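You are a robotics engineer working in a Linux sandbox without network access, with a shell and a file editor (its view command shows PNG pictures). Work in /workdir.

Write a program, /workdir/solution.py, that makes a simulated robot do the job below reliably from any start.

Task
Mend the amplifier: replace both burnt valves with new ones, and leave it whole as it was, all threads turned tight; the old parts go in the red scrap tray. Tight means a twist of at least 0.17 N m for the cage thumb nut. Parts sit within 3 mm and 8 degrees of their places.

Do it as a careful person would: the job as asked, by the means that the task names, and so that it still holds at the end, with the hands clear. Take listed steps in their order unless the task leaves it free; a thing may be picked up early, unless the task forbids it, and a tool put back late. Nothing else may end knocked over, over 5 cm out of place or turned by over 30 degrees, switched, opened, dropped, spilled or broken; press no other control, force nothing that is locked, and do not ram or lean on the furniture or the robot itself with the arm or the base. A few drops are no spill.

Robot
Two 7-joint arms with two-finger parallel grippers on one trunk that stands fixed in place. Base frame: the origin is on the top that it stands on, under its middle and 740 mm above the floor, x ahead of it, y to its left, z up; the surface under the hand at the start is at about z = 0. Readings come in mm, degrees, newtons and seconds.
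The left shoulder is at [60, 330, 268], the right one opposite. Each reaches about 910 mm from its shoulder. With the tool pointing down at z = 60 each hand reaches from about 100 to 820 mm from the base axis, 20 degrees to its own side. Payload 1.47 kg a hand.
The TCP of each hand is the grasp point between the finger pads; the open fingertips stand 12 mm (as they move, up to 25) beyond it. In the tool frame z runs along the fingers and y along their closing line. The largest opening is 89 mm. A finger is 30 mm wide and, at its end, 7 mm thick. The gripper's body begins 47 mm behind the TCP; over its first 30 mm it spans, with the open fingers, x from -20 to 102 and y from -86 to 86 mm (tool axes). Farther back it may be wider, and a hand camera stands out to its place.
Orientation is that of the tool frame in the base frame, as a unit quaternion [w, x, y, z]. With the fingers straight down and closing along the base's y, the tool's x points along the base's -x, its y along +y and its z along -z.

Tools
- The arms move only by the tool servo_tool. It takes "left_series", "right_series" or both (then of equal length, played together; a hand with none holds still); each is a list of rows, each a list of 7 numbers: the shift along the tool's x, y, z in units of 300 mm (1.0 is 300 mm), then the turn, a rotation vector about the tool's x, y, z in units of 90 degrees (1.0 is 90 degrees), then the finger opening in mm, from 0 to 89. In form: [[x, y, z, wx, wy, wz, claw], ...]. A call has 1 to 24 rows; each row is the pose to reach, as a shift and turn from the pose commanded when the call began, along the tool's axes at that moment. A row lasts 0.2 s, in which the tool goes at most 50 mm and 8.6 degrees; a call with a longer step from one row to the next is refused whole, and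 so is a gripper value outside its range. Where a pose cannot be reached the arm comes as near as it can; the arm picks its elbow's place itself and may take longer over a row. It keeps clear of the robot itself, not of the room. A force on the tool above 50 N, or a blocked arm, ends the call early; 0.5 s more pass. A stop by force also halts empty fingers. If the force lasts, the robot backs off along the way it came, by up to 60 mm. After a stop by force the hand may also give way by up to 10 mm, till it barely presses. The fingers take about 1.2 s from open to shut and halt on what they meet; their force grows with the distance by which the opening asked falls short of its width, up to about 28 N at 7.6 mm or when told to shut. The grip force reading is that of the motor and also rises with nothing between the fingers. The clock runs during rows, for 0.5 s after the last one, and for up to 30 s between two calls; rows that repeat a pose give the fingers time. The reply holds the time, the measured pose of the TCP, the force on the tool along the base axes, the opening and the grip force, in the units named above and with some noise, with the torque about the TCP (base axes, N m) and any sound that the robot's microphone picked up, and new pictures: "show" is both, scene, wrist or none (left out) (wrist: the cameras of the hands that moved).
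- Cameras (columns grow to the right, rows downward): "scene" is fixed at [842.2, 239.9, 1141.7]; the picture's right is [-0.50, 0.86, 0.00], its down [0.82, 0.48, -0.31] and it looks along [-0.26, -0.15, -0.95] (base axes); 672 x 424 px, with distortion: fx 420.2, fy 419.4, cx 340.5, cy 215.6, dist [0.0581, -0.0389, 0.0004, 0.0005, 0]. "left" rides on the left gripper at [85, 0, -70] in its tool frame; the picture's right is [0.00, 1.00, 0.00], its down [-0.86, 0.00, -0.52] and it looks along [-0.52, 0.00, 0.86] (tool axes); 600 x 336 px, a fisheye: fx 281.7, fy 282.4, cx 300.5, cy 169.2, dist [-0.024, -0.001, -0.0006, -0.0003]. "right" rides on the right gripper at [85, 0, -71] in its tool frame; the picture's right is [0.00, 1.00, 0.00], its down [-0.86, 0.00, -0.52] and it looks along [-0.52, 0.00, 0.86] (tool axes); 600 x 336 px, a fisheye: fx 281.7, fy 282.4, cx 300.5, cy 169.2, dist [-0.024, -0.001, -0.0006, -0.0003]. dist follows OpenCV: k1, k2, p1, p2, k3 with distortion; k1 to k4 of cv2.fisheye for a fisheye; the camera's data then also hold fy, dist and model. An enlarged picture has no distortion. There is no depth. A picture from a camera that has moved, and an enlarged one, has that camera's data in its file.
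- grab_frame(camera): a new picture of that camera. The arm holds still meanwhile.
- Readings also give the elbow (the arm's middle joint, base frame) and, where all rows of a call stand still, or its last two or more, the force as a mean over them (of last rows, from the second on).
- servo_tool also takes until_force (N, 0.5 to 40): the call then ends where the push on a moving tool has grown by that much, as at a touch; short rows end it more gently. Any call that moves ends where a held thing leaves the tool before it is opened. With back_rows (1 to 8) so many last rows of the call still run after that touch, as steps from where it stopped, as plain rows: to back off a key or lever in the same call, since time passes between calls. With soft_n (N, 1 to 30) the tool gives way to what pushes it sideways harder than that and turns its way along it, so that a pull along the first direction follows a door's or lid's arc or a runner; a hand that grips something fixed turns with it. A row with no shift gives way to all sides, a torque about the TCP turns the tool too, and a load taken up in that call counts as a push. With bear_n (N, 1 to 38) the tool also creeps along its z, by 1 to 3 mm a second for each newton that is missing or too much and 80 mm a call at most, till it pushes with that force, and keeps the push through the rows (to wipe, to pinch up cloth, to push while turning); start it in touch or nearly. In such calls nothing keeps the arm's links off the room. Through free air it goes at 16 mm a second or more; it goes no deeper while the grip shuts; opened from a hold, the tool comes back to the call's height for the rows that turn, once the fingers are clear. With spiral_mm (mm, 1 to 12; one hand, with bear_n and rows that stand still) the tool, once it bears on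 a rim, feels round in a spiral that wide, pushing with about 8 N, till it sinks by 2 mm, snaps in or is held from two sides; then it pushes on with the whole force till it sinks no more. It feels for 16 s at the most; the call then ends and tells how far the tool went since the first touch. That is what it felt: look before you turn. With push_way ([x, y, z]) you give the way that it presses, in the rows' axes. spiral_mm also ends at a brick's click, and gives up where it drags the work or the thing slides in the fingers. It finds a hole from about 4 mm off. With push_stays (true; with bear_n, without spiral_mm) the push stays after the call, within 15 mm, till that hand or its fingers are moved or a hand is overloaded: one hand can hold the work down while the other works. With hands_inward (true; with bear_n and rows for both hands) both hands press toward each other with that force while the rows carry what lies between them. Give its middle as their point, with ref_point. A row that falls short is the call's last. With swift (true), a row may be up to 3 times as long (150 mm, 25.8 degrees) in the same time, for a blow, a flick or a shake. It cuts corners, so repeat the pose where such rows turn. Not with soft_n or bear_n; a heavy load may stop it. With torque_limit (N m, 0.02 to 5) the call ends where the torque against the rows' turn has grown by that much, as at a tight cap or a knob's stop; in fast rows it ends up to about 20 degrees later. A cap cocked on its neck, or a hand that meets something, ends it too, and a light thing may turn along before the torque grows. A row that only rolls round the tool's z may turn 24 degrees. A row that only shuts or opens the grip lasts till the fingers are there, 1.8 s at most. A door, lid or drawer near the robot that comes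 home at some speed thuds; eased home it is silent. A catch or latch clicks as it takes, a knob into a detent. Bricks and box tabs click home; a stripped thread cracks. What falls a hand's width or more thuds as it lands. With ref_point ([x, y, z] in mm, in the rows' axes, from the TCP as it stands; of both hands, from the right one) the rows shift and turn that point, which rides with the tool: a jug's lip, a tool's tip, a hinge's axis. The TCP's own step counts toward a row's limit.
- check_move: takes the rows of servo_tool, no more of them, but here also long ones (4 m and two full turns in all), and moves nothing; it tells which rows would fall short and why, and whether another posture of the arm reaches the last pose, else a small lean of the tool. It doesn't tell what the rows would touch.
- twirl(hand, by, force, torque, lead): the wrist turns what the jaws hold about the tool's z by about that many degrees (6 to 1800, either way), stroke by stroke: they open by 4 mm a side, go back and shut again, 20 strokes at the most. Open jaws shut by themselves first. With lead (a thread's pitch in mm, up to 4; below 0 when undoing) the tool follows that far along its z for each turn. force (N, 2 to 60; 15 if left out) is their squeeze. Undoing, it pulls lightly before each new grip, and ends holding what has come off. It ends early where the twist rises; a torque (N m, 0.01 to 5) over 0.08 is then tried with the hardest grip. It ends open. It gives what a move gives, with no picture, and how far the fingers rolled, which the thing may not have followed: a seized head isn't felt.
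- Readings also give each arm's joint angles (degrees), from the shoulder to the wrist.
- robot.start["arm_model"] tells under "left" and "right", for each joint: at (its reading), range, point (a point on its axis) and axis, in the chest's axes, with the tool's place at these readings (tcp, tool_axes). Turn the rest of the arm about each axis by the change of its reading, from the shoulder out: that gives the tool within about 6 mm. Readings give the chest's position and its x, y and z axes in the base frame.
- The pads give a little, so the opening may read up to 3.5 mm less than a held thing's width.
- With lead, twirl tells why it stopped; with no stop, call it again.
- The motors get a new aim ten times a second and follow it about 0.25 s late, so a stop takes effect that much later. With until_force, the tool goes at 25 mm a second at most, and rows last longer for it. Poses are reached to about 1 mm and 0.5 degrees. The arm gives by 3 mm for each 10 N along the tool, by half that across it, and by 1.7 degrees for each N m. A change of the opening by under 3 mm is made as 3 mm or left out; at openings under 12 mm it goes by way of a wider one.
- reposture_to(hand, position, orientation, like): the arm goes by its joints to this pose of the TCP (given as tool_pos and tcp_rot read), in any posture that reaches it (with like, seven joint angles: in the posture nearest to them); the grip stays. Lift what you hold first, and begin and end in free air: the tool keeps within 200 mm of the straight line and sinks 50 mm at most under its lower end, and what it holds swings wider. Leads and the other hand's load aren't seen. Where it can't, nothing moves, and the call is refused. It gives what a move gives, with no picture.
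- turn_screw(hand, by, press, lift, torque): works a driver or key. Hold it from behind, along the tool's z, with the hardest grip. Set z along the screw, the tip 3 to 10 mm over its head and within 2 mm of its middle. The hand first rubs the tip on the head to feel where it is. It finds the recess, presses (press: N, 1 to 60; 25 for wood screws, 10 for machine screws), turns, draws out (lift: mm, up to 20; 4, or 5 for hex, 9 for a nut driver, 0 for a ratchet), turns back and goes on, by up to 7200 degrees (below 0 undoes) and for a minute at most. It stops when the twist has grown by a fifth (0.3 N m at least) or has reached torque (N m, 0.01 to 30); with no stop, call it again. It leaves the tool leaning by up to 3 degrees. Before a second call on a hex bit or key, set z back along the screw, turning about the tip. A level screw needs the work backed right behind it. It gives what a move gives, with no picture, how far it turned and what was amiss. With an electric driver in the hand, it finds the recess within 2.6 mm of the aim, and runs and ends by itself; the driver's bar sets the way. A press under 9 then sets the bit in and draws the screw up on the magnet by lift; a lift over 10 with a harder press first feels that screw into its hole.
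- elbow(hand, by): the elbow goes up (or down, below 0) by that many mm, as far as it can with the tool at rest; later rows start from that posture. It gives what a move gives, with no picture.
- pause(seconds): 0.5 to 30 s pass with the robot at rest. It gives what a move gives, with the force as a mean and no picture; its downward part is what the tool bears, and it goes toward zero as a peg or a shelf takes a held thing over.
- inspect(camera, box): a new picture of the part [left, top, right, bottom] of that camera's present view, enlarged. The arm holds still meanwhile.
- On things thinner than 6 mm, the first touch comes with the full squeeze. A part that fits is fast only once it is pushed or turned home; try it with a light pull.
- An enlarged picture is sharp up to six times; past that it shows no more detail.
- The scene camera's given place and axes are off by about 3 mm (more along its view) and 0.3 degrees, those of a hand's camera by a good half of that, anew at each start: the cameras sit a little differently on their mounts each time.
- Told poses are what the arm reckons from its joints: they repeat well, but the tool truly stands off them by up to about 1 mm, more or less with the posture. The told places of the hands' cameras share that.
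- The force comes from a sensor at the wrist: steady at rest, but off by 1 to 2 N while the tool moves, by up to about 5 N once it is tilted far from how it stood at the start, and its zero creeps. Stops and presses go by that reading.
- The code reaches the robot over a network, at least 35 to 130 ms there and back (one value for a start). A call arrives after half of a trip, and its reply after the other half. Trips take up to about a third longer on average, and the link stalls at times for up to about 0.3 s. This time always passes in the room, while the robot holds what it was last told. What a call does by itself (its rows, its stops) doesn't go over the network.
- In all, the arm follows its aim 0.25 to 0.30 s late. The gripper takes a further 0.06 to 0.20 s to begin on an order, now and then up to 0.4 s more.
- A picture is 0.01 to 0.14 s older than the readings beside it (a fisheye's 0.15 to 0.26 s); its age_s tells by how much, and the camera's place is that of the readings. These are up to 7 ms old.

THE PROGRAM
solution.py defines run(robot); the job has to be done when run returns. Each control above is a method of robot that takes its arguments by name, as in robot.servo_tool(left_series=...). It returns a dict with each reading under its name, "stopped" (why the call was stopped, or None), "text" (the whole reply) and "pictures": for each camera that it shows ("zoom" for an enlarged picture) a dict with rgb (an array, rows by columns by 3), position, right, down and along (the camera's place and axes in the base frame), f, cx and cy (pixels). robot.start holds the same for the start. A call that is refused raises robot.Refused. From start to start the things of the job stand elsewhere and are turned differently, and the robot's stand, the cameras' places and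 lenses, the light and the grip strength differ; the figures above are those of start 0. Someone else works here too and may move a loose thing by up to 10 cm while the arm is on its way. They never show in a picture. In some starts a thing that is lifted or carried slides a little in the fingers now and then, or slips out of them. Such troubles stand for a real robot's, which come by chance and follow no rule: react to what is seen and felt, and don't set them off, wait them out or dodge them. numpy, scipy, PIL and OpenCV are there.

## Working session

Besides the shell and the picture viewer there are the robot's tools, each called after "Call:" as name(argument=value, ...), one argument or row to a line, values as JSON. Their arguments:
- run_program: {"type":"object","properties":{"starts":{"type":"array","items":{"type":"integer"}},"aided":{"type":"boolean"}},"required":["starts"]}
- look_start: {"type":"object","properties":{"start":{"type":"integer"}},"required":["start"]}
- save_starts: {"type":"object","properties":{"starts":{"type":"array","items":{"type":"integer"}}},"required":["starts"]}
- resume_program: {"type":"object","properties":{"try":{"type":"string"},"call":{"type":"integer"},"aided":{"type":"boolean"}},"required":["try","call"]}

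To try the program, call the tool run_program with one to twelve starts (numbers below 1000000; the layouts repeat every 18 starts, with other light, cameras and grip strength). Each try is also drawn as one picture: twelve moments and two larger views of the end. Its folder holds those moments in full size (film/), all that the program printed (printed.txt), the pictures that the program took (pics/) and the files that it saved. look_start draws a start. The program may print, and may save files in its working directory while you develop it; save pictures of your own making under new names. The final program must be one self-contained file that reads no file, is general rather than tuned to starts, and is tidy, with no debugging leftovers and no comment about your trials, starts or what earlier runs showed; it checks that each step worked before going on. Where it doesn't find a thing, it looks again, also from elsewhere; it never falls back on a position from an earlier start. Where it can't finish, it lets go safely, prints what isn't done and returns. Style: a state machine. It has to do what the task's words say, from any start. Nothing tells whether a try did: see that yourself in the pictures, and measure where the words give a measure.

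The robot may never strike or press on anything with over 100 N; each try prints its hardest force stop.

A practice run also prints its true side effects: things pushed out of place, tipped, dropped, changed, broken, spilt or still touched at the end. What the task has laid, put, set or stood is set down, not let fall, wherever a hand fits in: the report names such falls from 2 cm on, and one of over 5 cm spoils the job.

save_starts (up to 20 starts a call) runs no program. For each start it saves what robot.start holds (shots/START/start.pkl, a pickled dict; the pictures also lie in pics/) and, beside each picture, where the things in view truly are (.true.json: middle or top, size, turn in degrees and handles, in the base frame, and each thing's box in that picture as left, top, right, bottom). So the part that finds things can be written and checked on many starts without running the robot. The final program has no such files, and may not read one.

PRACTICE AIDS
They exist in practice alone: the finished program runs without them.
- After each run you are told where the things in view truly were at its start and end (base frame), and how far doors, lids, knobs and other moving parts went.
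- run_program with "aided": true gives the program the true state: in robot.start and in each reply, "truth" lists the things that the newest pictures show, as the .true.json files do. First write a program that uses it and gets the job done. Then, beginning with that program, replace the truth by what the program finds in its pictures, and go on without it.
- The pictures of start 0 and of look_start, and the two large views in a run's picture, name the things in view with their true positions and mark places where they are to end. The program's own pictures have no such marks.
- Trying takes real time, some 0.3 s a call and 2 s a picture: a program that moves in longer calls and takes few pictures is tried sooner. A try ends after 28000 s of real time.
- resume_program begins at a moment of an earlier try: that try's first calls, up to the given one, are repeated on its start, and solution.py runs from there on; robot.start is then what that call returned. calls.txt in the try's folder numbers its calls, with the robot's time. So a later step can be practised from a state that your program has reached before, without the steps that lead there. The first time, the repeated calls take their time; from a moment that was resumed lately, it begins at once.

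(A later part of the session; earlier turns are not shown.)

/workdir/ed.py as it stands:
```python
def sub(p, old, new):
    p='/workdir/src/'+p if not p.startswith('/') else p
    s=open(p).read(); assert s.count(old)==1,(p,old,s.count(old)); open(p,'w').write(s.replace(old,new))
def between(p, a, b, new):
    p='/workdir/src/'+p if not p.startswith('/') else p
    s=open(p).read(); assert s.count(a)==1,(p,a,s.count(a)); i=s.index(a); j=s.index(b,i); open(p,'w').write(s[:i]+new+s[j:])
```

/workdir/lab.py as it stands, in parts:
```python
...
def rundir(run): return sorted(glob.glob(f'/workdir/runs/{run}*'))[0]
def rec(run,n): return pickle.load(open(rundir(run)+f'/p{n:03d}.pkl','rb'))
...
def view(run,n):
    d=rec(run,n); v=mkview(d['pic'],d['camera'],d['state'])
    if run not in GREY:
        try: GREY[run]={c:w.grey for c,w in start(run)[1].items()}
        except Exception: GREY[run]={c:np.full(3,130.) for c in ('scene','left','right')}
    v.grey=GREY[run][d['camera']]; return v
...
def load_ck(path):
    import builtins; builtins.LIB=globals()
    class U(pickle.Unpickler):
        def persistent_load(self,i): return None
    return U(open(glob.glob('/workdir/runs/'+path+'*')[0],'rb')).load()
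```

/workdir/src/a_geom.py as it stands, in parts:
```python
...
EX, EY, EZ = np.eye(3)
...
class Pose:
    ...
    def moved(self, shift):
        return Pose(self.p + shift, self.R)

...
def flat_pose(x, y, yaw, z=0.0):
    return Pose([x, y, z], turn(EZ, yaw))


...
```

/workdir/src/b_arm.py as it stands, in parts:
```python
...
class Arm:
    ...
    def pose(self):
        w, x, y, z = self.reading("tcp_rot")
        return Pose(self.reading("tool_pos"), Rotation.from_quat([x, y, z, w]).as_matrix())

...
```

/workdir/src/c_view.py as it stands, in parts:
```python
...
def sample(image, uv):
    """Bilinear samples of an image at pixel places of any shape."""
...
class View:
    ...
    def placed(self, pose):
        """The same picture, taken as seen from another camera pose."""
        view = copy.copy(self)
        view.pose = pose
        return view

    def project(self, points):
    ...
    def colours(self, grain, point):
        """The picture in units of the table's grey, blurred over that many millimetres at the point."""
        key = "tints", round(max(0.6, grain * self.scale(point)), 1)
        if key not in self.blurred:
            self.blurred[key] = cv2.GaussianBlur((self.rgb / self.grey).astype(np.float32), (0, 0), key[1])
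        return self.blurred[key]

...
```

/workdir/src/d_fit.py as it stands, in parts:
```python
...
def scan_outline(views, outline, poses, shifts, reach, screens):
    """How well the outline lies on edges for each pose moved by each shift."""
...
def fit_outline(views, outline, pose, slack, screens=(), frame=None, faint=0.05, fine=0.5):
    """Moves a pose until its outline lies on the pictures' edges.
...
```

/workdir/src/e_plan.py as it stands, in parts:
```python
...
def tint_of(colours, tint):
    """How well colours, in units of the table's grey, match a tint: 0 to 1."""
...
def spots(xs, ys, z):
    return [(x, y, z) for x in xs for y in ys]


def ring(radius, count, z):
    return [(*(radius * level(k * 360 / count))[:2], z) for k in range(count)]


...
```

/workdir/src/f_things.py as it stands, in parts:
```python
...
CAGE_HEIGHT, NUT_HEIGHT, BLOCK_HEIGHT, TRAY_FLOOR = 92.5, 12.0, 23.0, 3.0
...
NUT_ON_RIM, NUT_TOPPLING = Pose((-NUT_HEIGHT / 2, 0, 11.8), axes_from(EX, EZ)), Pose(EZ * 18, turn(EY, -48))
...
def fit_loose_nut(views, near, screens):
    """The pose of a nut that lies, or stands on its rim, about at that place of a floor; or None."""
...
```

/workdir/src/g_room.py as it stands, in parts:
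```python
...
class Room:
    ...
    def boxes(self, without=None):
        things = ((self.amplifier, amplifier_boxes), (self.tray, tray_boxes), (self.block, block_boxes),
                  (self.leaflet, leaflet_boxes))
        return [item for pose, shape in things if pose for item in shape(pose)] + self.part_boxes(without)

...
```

```bash
cd /workdir; cat t43.py; cat lab.py; cat src/e19.py; cat ts.sh tt.sh; ls runs | tail -20
```

```text
from lab import *
import lab, re
lab.DEBUG=True
for run in ['029_start118','029_start114','025_start98']:
    lines=open(rundir(run)+'/trace.txt').read().split('\n'); ns=[]; ck=None; cnt=0
    for l in lines:
        m=re.match(r'== (\w+) \(call (\d+)',l)
        if m: ck=f'{run}/ck_{int(m[2]):03d}_{m[1]}'
        m=re.match(r'#(\d+) .* inspe',l)
        if m: ns.append(int(m[1]))
        m=re.match(r' +fit see_loose nut_outline sup ([\d.]+) .* moved (\[.*?\]) .*-> (\[.*?\])',l)
        if m:
            near=np.array(eval(m[3]))-eval(m[2]); job,_=load_ck(ck); V=[view(run,n) for n in ns[-2:]]
            for v,n in zip(V,ns[-2:]): pass
            print(run,ns[-2:],near.round(),m[1],end=''); fit_loose_nut(V,flat_pose(near[0],near[1],0,round(near[2],1)),job.room.boxes(job.part))
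import glob,pickle,sys,json,time,os
def use(*names):
    g=globals()
    for n in names: exec(compile(open(f'/workdir/src/{n}.py').read(),n,'exec'),g)
use(*[os.path.basename(f)[:-3] for f in sorted(glob.glob('/workdir/src/[a-z]_*.py'))])
MODEL=pickle.load(open('/workdir/shots/0/start.pkl','rb'))['arm_model']
def rundir(run): return sorted(glob.glob(f'/workdir/runs/{run}*'))[0]
def rec(run,n): return pickle.load(open(rundir(run)+f'/p{n:03d}.pkl','rb'))
def pics(run): return sorted(int(os.path.basename(f)[1:-4]) for f in glob.glob(rundir(run)+'/p[0-9]*.pkl'))
class Fake:
    def __init__(s,state): s.start=dict(state); s.start.setdefault('arm_model',MODEL)
def arms_of(state):
    link=Link(Fake(state)); return {h:Arm(link,h) for h in HANDS}
def mkview(pic,cam,state):
    arms=arms_of(state); own=arms.get(cam)
    v=View(pic,own.pose if own else None,[b for a in arms.values() for b in a.shape(with_camera=a is not own)]); v.cam=cam
    return v
GREY={}
def view(run,n):
    d=rec(run,n); v=mkview(d['pic'],d['camera'],d['state'])
    if run not in GREY:
        try: GREY[run]={c:w.grey for c,w in start(run)[1].items()}
        except Exception: GREY[run]={c:np.full(3,130.) for c in ('scene','left','right')}
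    v.grey=GREY[run][d['camera']]; return v
def truth(run,n): return rec(run,n)['state'].get('truth',[])
def ortho(v,A,z,xr,yr,res=0.25,tick=10):
    xs=np.arange(xr[0],xr[1],res); ys=np.arange(yr[1],yr[0],-res)
    X,Y=np.meshgrid(xs,ys); P=A(np.stack([X,Y,np.full_like(X,z)],-1))
    im=sample(v.rgb,v.project(P))[:,:,::-1].copy()
    for x in range(int(math.ceil(xr[0]/tick))*tick,int(xr[1]),tick):
        u=int((x-xr[0])/res); cv2.line(im,(u,0),(u,6),(0,255,0),1)
        if x%(2*tick)==0: cv2.putText(im,str(x),(u-10,18),0,.35,(0,255,0),1)
    for y in range(int(math.ceil(yr[0]/tick))*tick,int(yr[1]),tick):
        u=int((yr[1]-y)/res); cv2.line(im,(0,u),(6,u),(0,255,0),1)
        if y%(2*tick)==0: cv2.putText(im,str(y),(8,u+4),0,.35,(0,255,0),1)
    return im
def grid(out,ims,cols,scale=1):
    rows=[]
    if scale!=1: ims=[cv2.resize(i,None,fx=scale,fy=scale,interpolation=cv2.INTER_AREA if scale<1 else cv2.INTER_CUBIC) for i in ims]
    for k in range(0,len(ims),cols):
        r=ims[k:k+cols]; h=max(i.shape[0] for i in r)
        rows.append(np.hstack([cv2.copyMakeBorder(i,0,h-i.shape[0]+2,0,2,0) for i in r]))
    w=max(r.shape[1] for r in rows)
    cv2.imwrite(out,np.vstack([cv2.copyMakeBorder(r,0,0,0,w-r.shape[1],0) for r in rows]))
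def dots(v,P,im=None,col=(0,255,0),r=14):
    im=v.rgb[:,:,::-1].copy() if im is None else im
    for u in v.project(P):
        if np.all(np.abs(u)<5000): cv2.circle(im,(int(round(u[0]*16)),int(round(u[1]*16))),r,col,-1,cv2.LINE_AA,4)
    return im
def draw(v,outline,pose,im=None,col=(0,255,0),screens=()):
    P=pose(outline(pose.inverse()(v.pose.p))[:,:3])
    return dots(v,P[~hidden_by(list(screens)+v.screens,v.pose.p,P)],im,col)
def wire(v,boxes,im=None,col=(0,255,255)):
    im=v.rgb[:,:,::-1].copy() if im is None else im
    for pose,lo,hi in boxes:
        for ax in range(3):
            o=[k for k in range(3) if k!=ax]
            for a in (lo,hi):
                for b in (lo,hi):
                    P=np.zeros((12,3)); P[:,ax]=np.linspace(lo[ax],hi[ax],12); P[:,o[0]]=a[o[0]]; P[:,o[1]]=b[o[1]]
                    P=pose(P); P=P[(P-v.pose.p)@v.pose.R[:,2]>5]
                    if len(P)>1: cv2.polylines(im,[np.clip(v.project(P),-5000,5000).astype(np.int32)],False,col,1,cv2.LINE_AA)
    return im
def start(s):
    d=pickle.load(open(f'/workdir/shots/{s}/start.pkl' if isinstance(s,int) else rundir(s)+'/start.pkl','rb'))
    V={c:mkview(p,c,d) for c,p in d['pictures'].items()}
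    for v in V.values(): v.grey=v.table_grey()
    if not isinstance(s,int): return d,V,d.get('truth')
    T=[]
    for c in V:
        for t in json.load(open(f'/workdir/shots/{s}/pics/000_{c}.true.json'))['things']:
            if not any(u['name']==t['name'] and u.get('centre')==t.get('centre') for u in T): T.append(t)
    return d,V,T
def tr(T,name): return [t for t in T if t['name']==name]
RUNS=['011_start22','011_start30']+[f'012_start{s}' for s in (49,52,53,50,46,43,38,42)]
def load_ck(path):
    import builtins; builtins.LIB=globals()
    class U(pickle.Unpickler):
        def persistent_load(self,i): return None
    return U(open(glob.glob('/workdir/runs/'+path+'*')[0],'rb')).load()
def run(robot):
    job = Job(robot); JOB[:] = [job]; h = job.left
    def swivel():
        p = h.chain.forward(h.joints)[1]; return heading(axes_from(p[5]-p[0], EZ).T @ (p[3]-p[0]))
    def show(t): print(t, h.joints.round().tolist(), 'sw %.0f' % swivel(), h.pose.p.round(1).tolist(), 't', h.link.latest['time_s'])
    def rep(pose, like, t):
        x, y, z, w = Rotation.from_matrix(pose.R).as_quat()
        try:
            r = h.link.call('reposture_to', hand='left', position=[float(v) for v in pose.p], orientation=[float(v) for v in (w, x, y, z)], like=[float(v) for v in like])
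            print('   ', [l for l in r['text'].split('\n') if l and not l.startswith(('left_', 'right_', 'chest', 'time_s', 'left joints', 'right joints', 'truth'))]); h.aim = pose
        except robot.Refused as e: print('refused', e)
        show(t)
    nominal = lambda pose: h.chain.solve(pose, [0, -20, 0, 90, 0, 100, 0])
    h.fly(h.home, 89); show('home')
    rep(h.home, nominal(h.home), 'nominal')
    f = nominal(h.home); f[:3] = 160, 22, -165
    rep(h.home, f, 'flipped')
    rep(h.home, nominal(h.home), 'back')
    rep(h.home, f, 'flipped')
    out = h.home.moved((100, 0, 0)); h.fly(out); show('out')
    rep(out, nominal(out), 'back at out')
    far = Pose((590, 100, 300), pointing_down(-20)); h.fly(far); show('far')
    h.wind_up(1); show('wound')
    h.link.call('elbow', hand='left', by=200); show('elbow')
    h.play(h.rolls(h.aim, 330, h.claw)); show('rolled')
    h.link.call('elbow', hand='left', by=200); show('elbow')
    h.link.call('elbow', hand='left', by=200); show('elbow')
    h.link.call('elbow', hand='left', by=10); show('elbow10')
    j = h.joints; j[0] += j[2]; j[2] = 0
    rep(h.aim, h.chain.solve(h.aim, j), 'up')
    h.play(h.rolls(h.aim, -165, h.claw)); show('half back')
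    h.play(h.rolls(h.aim, -165, h.claw)); show('back')
    h.play(h.rolls(h.aim, 165, h.claw)); show('half')
#!/bin/bash
# ts.sh run [pattern] : states and fits of a trace
cat runs/$1*/printed.txt; grep -v "^#\|truth" runs/$1*/trace.txt | grep "${2:-.}" | cut -c1-170 | sed "s/'fitted'/F/g; s/'missing'/?/g; s/'loose'/L/g; s/'scrapped'/S/g; s/'mended'/M/g"
#!/bin/bash
# tt.sh run from to : calls of a trace
awk -v a=$2 -v b=$3 '/^#/{n=substr($1,2)+0} n>=a&&n<=b' runs/$1*/trace.txt | grep -v "truth" | sed "s/ servo / /; s/'fitted'/F/g; s/'missing'/?/g; s/'loose'/L/g; s/'scrapped'/S/g; s/'mended'/M/g; s/stopped in row/STOP/; s/(left hand)//; s/(right hand)//" | cut -c1-${4:-330}
025_start106
025_start90
025_start92
025_start98
026_start98
027_start17
028_start98
029_start108
029_start109
029_start110
029_start111
029_start112
029_start113
029_start114
029_start115
029_start116
029_start117
029_start118
029_start119
030_start4
```

```bash
cd /workdir; cat src/c_view.py; sed -n 1,200p src/d_fit.py | grep -n "^def \|^class \|\"\"\"" 
```

```text
# ---------------------------------------------------------------- pictures

BOX_LATTICE = np.stack(np.meshgrid(*[np.linspace(0, 1, 4)] * 3), -1).reshape(-1, 3)


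def ramp(value, low, high):
    return np.clip((value - low) / (high - low), 0, 1)


def sample(image, uv):
    """Bilinear samples of an image at pixel places of any shape."""
    flat = uv.reshape(-1, 2).astype(np.float32)
    count = len(flat)
    padded = np.zeros((math.ceil(max(count, 1) / 1024) * 1024, 2), np.float32)
    padded[:count] = flat
    values = cv2.remap(image, padded.reshape(-1, 1024, 2), None, cv2.INTER_LINEAR, borderMode=cv2.BORDER_REPLICATE)
    return values.reshape(-1, *image.shape[2:])[:count].reshape(uv.shape[:-1] + image.shape[2:])


class View:
    """A picture with its camera, the pose of the tool that carried it and the boxes that may hide things in it."""

    def __init__(self, picture, tool=None, screens=(), grey=None):
        self.rgb, self.grey = np.asarray(picture["rgb"]), grey
        self.size = vec(self.rgb.shape[1], self.rgb.shape[0])
        u, _, vt = np.linalg.svd(np.column_stack([picture[k] for k in ("right", "down", "along")]))
        self.pose = Pose(picture["position"], u @ vt)
        self.f = vec(picture["f"], picture.get("fy", picture["f"]))
        self.centre = vec(picture["cx"], picture["cy"])
        self.model, self.dist = picture.get("model"), picture.get("dist")
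        self.tool, self.screens, self.blurred = tool, list(screens), {}

    def placed(self, pose):
        """The same picture, taken as seen from another camera pose."""
        view = copy.copy(self)
        view.pose = pose
        return view

    def project(self, points):
        c = (np.asarray(points, float) - self.pose.p) @ self.pose.R
        if self.model == "fisheye":
            r = np.maximum(np.hypot(c[..., 0], c[..., 1]), 1e-9)
            a = np.minimum(np.arctan2(r, c[..., 2]), 1.8)
            xy = c[..., :2] * (a * np.polyval([*self.dist[::-1], 1], a * a) / r)[..., None]
        else:
            xy = c[..., :2] / np.maximum(c[..., 2:], 1e-3)
            if self.model == "radial":
                k1, k2, p1, p2, k3 = self.dist
                x, y = xy[..., 0], xy[..., 1]
                r2 = np.minimum(x * x + y * y, 1.6)
                gain = 1 + k1 * r2 + k2 * r2 ** 2 + k3 * r2 ** 3
                xy = np.stack([x * gain + 2 * p1 * x * y + p2 * (r2 + 2 * x * x),
                               y * gain + p1 * (r2 + 2 * y * y) + 2 * p2 * x * y], -1)
        return xy * self.f + self.centre

    def within(self, uv, border=1.0):
        inside = np.all((uv >= border) & (uv <= self.size - 1 - border), axis=-1)
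        if self.model == "fisheye":
            inside &= np.linalg.norm((uv - self.centre) / self.f, axis=-1) < 1.03
        return inside

    def sees(self, points, screens=()):
        """The points' pixels, and which of them are in sight."""
        uv = self.project(points)
        seen = self.within(uv)
        seen[seen] = ~hidden_by(self.screens + list(screens), self.pose.p, points[seen])
        return uv, seen

    def mask(self, boxes=()):
        """1 at the pixels that neither these boxes nor the robot cover."""
        clear = np.ones(self.rgb.shape[:2], np.uint8)
        for pose, low, high in self.screens + list(boxes):
            points = pose(low + (high - low) * BOX_LATTICE)
            uv = self.project(points[(points - self.pose.p) @ self.pose.R[:, 2] > 10])
            if len(uv) > 2:
                cv2.fillConvexPoly(clear, cv2.convexHull(np.clip(uv, -9000, 9000).astype(np.int32)), 0)
        return clear

    def colours(self, grain, point):
        """The picture in units of the table's grey, blurred over that many millimetres at the point."""
        key = "tints", round(max(0.6, grain * self.scale(point)), 1)
        if key not in self.blurred:
            self.blurred[key] = cv2.GaussianBlur((self.rgb / self.grey).astype(np.float32), (0, 0), key[1])
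        return self.blurred[key]

    def table_grey(self):
        xs, ys = np.meshgrid(np.arange(350, 780, 8.0), np.arange(-500, 500, 8.0))
        uv, seen = self.sees(np.stack([xs, ys, 0 * xs], -1))
        colours = sample(self.rgb, uv[seen]).astype(float) + 1
        return np.median(colours[colours.max(1) < 1.3 * colours.min(1)], 0)

    def scale(self, point):
        """Pixels to the millimetre at that point."""
        offset = point - self.pose.p
        return self.f[0] / (norm(offset) if self.model == "fisheye" else max(offset @ self.pose.R[:, 2], 1.0))

    def softened(self, blur):
        """The picture's logarithm, blurred, so that edges count by their contrast."""
        key = round(blur, 1)
        if key not in self.blurred:
            self.blurred[key] = cv2.GaussianBlur(np.log(self.rgb.astype(np.float32) + 20), (0, 0), key)
        return self.blurred[key]


class Camera:
    """The scene camera, or one that rides on an arm; error is how far it sits off its told place, in tool axes."""

    def __init__(self, link, name, arms):
        self.link, self.name, self.arms, self.arm = link, name, arms, arms.get(name)
        self.error, self.grey = np.zeros(3), None
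        self.lens = self.view_of(link.latest["pictures"][name])
        self.grey = self.lens.grey = self.lens.table_grey()
        self.mount = self.arm.pose.inverse() * self.lens.pose if self.arm else None

    def view_of(self, picture):
        screens = [box for arm in self.arms.values() for box in arm.shape(with_camera=arm is not self.arm)]
        view = View(picture, self.arm.pose if self.arm else None, screens, self.grey)
        return view.placed(view.pose.moved(view.tool.R @ self.error)) if self.arm else view

    def whole(self):
        return self.view_of(self.link.call("grab_frame", camera=self.name)["pictures"][self.name])

    def close_up(self, point, radius):
        """An enlarged picture of a ball round the point."""
        lens = self.lens.placed(self.arm.pose * self.mount) if self.arm else self.lens
        half = min(max(16.0, radius * lens.scale(point)), lens.size[0] / 2)
        middle = np.clip(lens.project(point), 16, lens.size - 16)
        box = np.r_[np.maximum(middle - half, 0), np.minimum(middle + half, lens.size)]
        return self.view_of(self.link.call("inspect", camera=self.name, box=[int(v) for v in box])["pictures"]["zoom"])

    def vantage(self, point, axes, distance, slant=18.0):
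        """The tool's pose with these axes that shows the point from that far, clear of the fingers."""
        ray = vec(-math.sin(math.radians(slant)), 0, math.cos(math.radians(slant)))
        return Pose(point - axes @ (self.mount.p + distance * ray), axes)


5:def edge_rows(places, tangents, outward, shade):
11:def straight_edge(a, b, outward, shade=0, count=12):
17:def round_edge(centre, radius, shade=0, count=48):
23:def oblong_edge(x0, x1, y0, y1, z, shade=0, spacing=6.0):
29:def lathe_edges(profile, eye, shade=0, spacing=1.5):
30:    """The silhouette of a convex turned body, given by (height, radius) pairs, seen from the eye."""
51:class Fit:
52:    """A fitted pose; support is the share of the outline in view that lies on an edge."""
58:def crossings(view, outline, pose, screens):
59:    """An outline's points in sight: their places, pixels, outward ways in the picture and shades; and how many it has."""
71:def edge_layers(view, point, reach, faint=0.05):
72:    """For 16 ways, and then for 8 of either shade: how strong an edge runs across it within that reach of each pixel."""
84:def scan_outline(views, outline, poses, shifts, reach, screens):
85:    """How well the outline lies on edges for each pose moved by each shift."""
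100:def edge_profiles(views, outline, pose, frame, reach, screens):
101:    """Edge strength across each outline point, and how each moves with shifts along and turns about the frame's axes."""
128:def fit_outline(views, outline, pose, slack, screens=(), frame=None, faint=0.05, fine=0.5):
129:    """Moves a pose until its outline lies on the pictures' edges.
131:    slack is how far off the pose may be: shifts along and turns about its own axes or the frame's, 0 for what is known."""
178:def seek_outline(views, outline, pose, reach, twist, grain):
179:    """Where, within that reach and twist of a level pose, the outline lies best on edges, to about the grain."""
187:def mount_error(views, outline, pose, height):
188:    """How far a hand's camera sits off its told place, from a level outline at that height seen from several sides."""
```

```bash
cd /workdir; python3 - <<'E'
from ed import *
between('f_things.py','def fit_loose_nut','def stud_outline','''def fit_loose_nut(views, near, screens):
    """The pose of a nut that stands on its rim, or lies, about at that place of a floor; or None."""
    poses = [near * flat_pose(0, 0, yaw) * NUT_ON_RIM for yaw in range(0, 180, 8)]
    shifts = np.array(spots(np.arange(-12, 13, 1.5), np.arange(-12, 13, 1.5), 0))
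    merits = scan_outline(views, nut_outline, poses, shifts, 1.0, screens)
    k, j = np.unravel_index(merits.argmax(), merits.shape)
    standing = fit_outline(views, nut_outline, poses[k].moved(shifts[j]), [1, 2, 2, 5, 5, 0], screens)
    lying = fit_outline(views, nut_outline, near, [8, 8, 0, 0, 0, 0], screens)
    inside = standing.pose(ring(8, 12, NUT_HEIGHT / 2))
    brass = np.mean([tint_of(sample(view.colours(0.8, near.p), view.project(inside)), "yellow") for view in views])
    if standing.support > max(0.66, lying.support + 0.1) and standing.seen > 0.5 and brass > 0.55:
        return standing.pose
    return lying.pose if lying.support > 0.55 and lying.seen > 0.3 else None


''')
E
cat > t43.py <<'E'
from lab import *
import lab, re
_f=lab.fit_outline
def f(*a,**k):
    r=_f(*a,**k); print(f' [{r.support:.2f} {r.seen:.2f}]',end=''); return r
lab.fit_outline=f
for run in sys.argv[1:]:
    lines=open(rundir(run)+'/trace.txt').read().split('\n'); ns=[]; ck=None; cnt=0
    for l in lines:
        m=re.match(r'== (\w+) \(call (\d+)',l)
        if m: ck=f'{run}/ck_{int(m[2]):03d}_{m[1]}'
        m=re.match(r'#(\d+) .* inspe',l)
        if m: ns.append(int(m[1]))
        m=re.match(r' +fit see_loose nut_outline sup ([\d.]+) .* moved (\[.*?\]) .*-> (\[.*?\])',l)
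        if m:
            near=np.array(eval(m[3]))-eval(m[2]); job,_=load_ck(ck); V=[view(run,n) for n in ns[-2:]]
            V=[v.placed(v.pose.moved(v.tool.R@rec(run,n)['error'][v.cam])) for v,n in zip(V,ns[-2:])]
            print(run,ns[-2:],near.round(),m[1],end=''); t=time.time(); p=fit_loose_nut(V,flat_pose(near[0],near[1],0,round(near[2],1)),job.room.boxes(job.part))
            print(p and (p(EZ*6).round(1),p.R[:,2].round(2)), f'{time.time()-t:.1f}s')
E
export OMP_NUM_THREADS=1; grep -l "see_loose nut_outline" runs/*/trace.txt; python3 t43.py 029_start118 029_start114 025_start98
```

```text
runs/025_start98/trace.txt
runs/029_start114/trace.txt
runs/029_start118/trace.txt
029_start118 [405, 407] [413. 106.   0.] 0.38 [0.81 0.85] [0.38 0.80](array([412.9, 107.2,  10.5]), array([ 0.69,  0.72, -0.  ])) 0.8s
029_start118 [409, 411] [560. 115.  50.] 0.42 [0.44 1.00] [0.42 1.00]None 0.6s
029_start118 [413, 415] [500. -14.  50.] 0.21 [0.15 1.00] [0.20 1.00]None 0.6s
029_start118 [421, 423] [412. 110.   0.] 0.37 [0.83 0.87] [0.45 0.66](array([412.3, 107. ,  10.2]), array([ 0.7 ,  0.72, -0.  ])) 0.6s
029_start118 [425, 427] [511. 146. 142.] 0.16 [0.31 0.95] [0.21 0.98]None 0.7s
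029_start118 [429, 431] [520.  -7.  50.] 0.31 [0.40 1.00] [0.31 1.00]None 0.7s
029_start118 [437, 439] [554.  92.  50.] 0.51 [0.54 1.00] [0.51 1.00]None 0.6s
029_start118 [441, 443] [476. 263.   0.] 0.06 [0.19 0.36] [0.00 0.24]None 0.5s
029_start118 [445, 447] [452. 218.   0.] 0.05 [0.12 0.66] [0.04 0.79]None 0.7s
029_start118 [453, 455] [319. 283.  23.] 0.22 [0.28 1.00] [0.27 0.70]None 0.6s
029_start118 [457, 459] [319. 253.  23.] 0.30 [0.39 1.00] [0.28 0.65]None 0.7s
029_start118 [461, 463] [307. 514.   0.] 0.13 [0.32 1.00] [0.13 1.00]None 0.7s
029_start118 [476, 478] [520.   3.  50.] 0.30 [0.39 1.00] [0.30 1.00]None 0.7s
029_start118 [480, 482] [502.  60. 142.] 0.24 [0.34 1.00] [0.24 1.00]None 0.6s
029_start118 [491, 493] [ 608. -207.   23.] 0.26 [0.27 1.00] [0.26 1.00]None 0.6s
029_start118 [495, 497] [ 599. -276.   23.] 0.24 [0.27 1.00] [0.24 1.00]None 0.7s
029_start118 [499, 501] [539.  21.  50.] 0.46 [0.55 1.00] [0.46 1.00]None 0.6s
029_start118 [513, 515] [ 599. -278.   23.] 0.21 [0.22 1.00] [0.21 1.00]None 0.6s
029_start118 [517, 519] [ 608. -209.   23.] 0.25 [0.30 1.00] [0.25 1.00]None 0.6s
029_start118 [537, 539] [413. 106.   0.] 0.40 [0.82 0.79] [0.47 0.62](array([412.4, 108.3,  12.5]), array([0.7 , 0.72, 0.02])) 0.7s
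029_start118 [541, 543] [560. 112.  50.] 0.28 [0.45 1.00] [0.27 1.00]None 0.6s
029_start118 [545, 547] [497. -14.  50.] 0.15 [0.35 0.66] [0.09 1.00]None 0.6s
029_start118 [553, 555] [412. 110.   0.] 0.35 [0.80 0.80] [0.55 0.75](array([412.2, 108.1,  12.4]), array([0.69, 0.72, 0.01])) 0.6s
029_start118 [557, 559] [520.  -7.  50.] 0.35 [0.34 1.00] [0.35 1.00]None 0.7s
029_start118 [565, 567] [554.  92.  50.] 0.43 [0.51 1.00] [0.43 1.00]None 0.6s
029_start118 [569, 571] [476. 263.   0.] 0.12 [0.12 0.17] [0.04 0.45]None 0.5s
029_start118 [573, 575] [446. 203.   0.] 0.15 [0.14 0.51] [0.14 0.79]None 0.6s
029_start118 [581, 583] [355. 505.   0.] 0.38 [0.43 1.00] [0.38 1.00]None 0.7s
029_start118 [589, 591] [554. 436.   3.] 0.23 [0.67 0.45] [0.67 0.15]None 0.5s
029_start118 [600, 602] [520.   6.  50.] 0.32 [0.42 1.00] [0.32 1.00]None 0.7s
029_start118 [604, 606] [508.  60. 142.] 0.27 [0.46 1.00] [0.27 1.00]None 0.8s
029_start118 [615, 617] [ 605. -198.   23.] 0.26 [0.24 1.00] [0.26 1.00]None 0.6s
029_start118 [619, 621] [ 599. -276.   23.] 0.21 [0.23 1.00] [0.21 1.00]None 0.7s
029_start118 [623, 625] [539.  24.  50.] 0.43 [0.55 1.00] [0.43 1.00]None 0.6s
029_start118 [638, 640] [ 599. -278.   23.] 0.26 [0.27 1.00] [0.26 1.00]None 0.7s
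029_start118 [642, 644] [ 608. -209.   23.] 0.24 [0.30 1.00] [0.24 1.00]None 0.6s
029_start114 [87, 89] [636. 475.   0.] 0.04 [0.19 1.00] [0.05 1.00]None 0.6s
029_start114 [91, 93] [642. 223.   0.] 0.42 [0.68 0.31] [0.42 0.73]None 0.7s
029_start114 [95, 97] [651. 163.   0.] 0.17 [0.50 0.45] [0.26 0.78]None 0.6s
029_start114 [99, 101] [543. 142. 142.] 0.23 [0.33 1.00] [0.24 1.00]None 0.7s
029_start114 [103, 105] [618. 112.  50.] 0.35 [0.53 1.00] [0.34 1.00]None 0.7s
029_start114 [107, 109] [561.  85. 142.] 0.04 [0.19 1.00] [0.05 1.00]None 0.6s
029_start114 [115, 117] [355. 466.   0.] 0.33 [0.57 1.00] [0.33 1.00]None 0.6s
029_start114 [119, 121] [307. 463.   0.] 0.29 [0.57 1.00] [0.29 1.00]None 0.7s
029_start114 [123, 125] [343. 502.   0.] 0.14 [0.35 1.00] [0.14 1.00]None 0.8s
029_start114 [135, 137] [443. 580.   0.] 0.10 [0.33 1.00] [0.10 1.00]None 0.7s
029_start114 [143, 145] [626. 107.  50.] 0.42 [0.54 1.00] [0.42 1.00]None 0.6s
029_start114 [147, 149] [632.  59.  50.] 0.54 [0.67 1.00] [0.54 1.00]None 0.7s
029_start114 [151, 153] [644.  26.  50.] 0.41 [0.58 1.00] [0.41 1.00]None 0.6s
029_start114 [165, 167] [ 617. -228.   23.] 0.19 [0.25 1.00] [0.19 1.00]None 0.6s
029_start114 [187, 189] [636. 475.   0.] 0.10 [0.22 0.94] [0.10 1.00]None 0.7s
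029_start114 [191, 193] [654. 172.   0.] 0.12 [0.34 0.90] [0.19 0.76]None 0.6s
029_start114 [195, 197] [642. 223.   0.] 0.31 [0.38 0.36] [0.30 0.65]None 0.6s
029_start114 [199, 201] [339. 463.   0.] 0.40 [0.50 1.00] [0.36 1.00]None 0.7s
029_start114 [203, 205] [618. 112.  50.] 0.39 [0.52 1.00] [0.39 0.77]None 0.6s
029_start114 [207, 209] [558. 139. 142.] 0.20 [0.35 1.00] [0.19 0.95]None 0.5s
029_start114 [215, 217] [352. 475.   0.] 0.41 [0.55 1.00] [0.41 1.00]None 0.5s
029_start114 [219, 221] [316. 463.   0.] 0.35 [0.54 1.00] [0.35 1.00]None 0.6s
029_start114 [223, 225] [355. 505.   0.] 0.33 [0.41 1.00] [0.33 1.00]None 0.7s
029_start114 [235, 237] [443. 580.   0.] 0.76 [0.31 1.00] [0.76 1.00](array([439.9, 596.1,   6. ]), array([-0.,  0.,  1.])) 0.6s
025_start98 [57, 59] [609. 110.   0.] 0.88 [0.55 1.00] [0.87 1.00](array([607.5, 108.9,   6. ]), array([-0., -0.,  1.])) 0.6s
```

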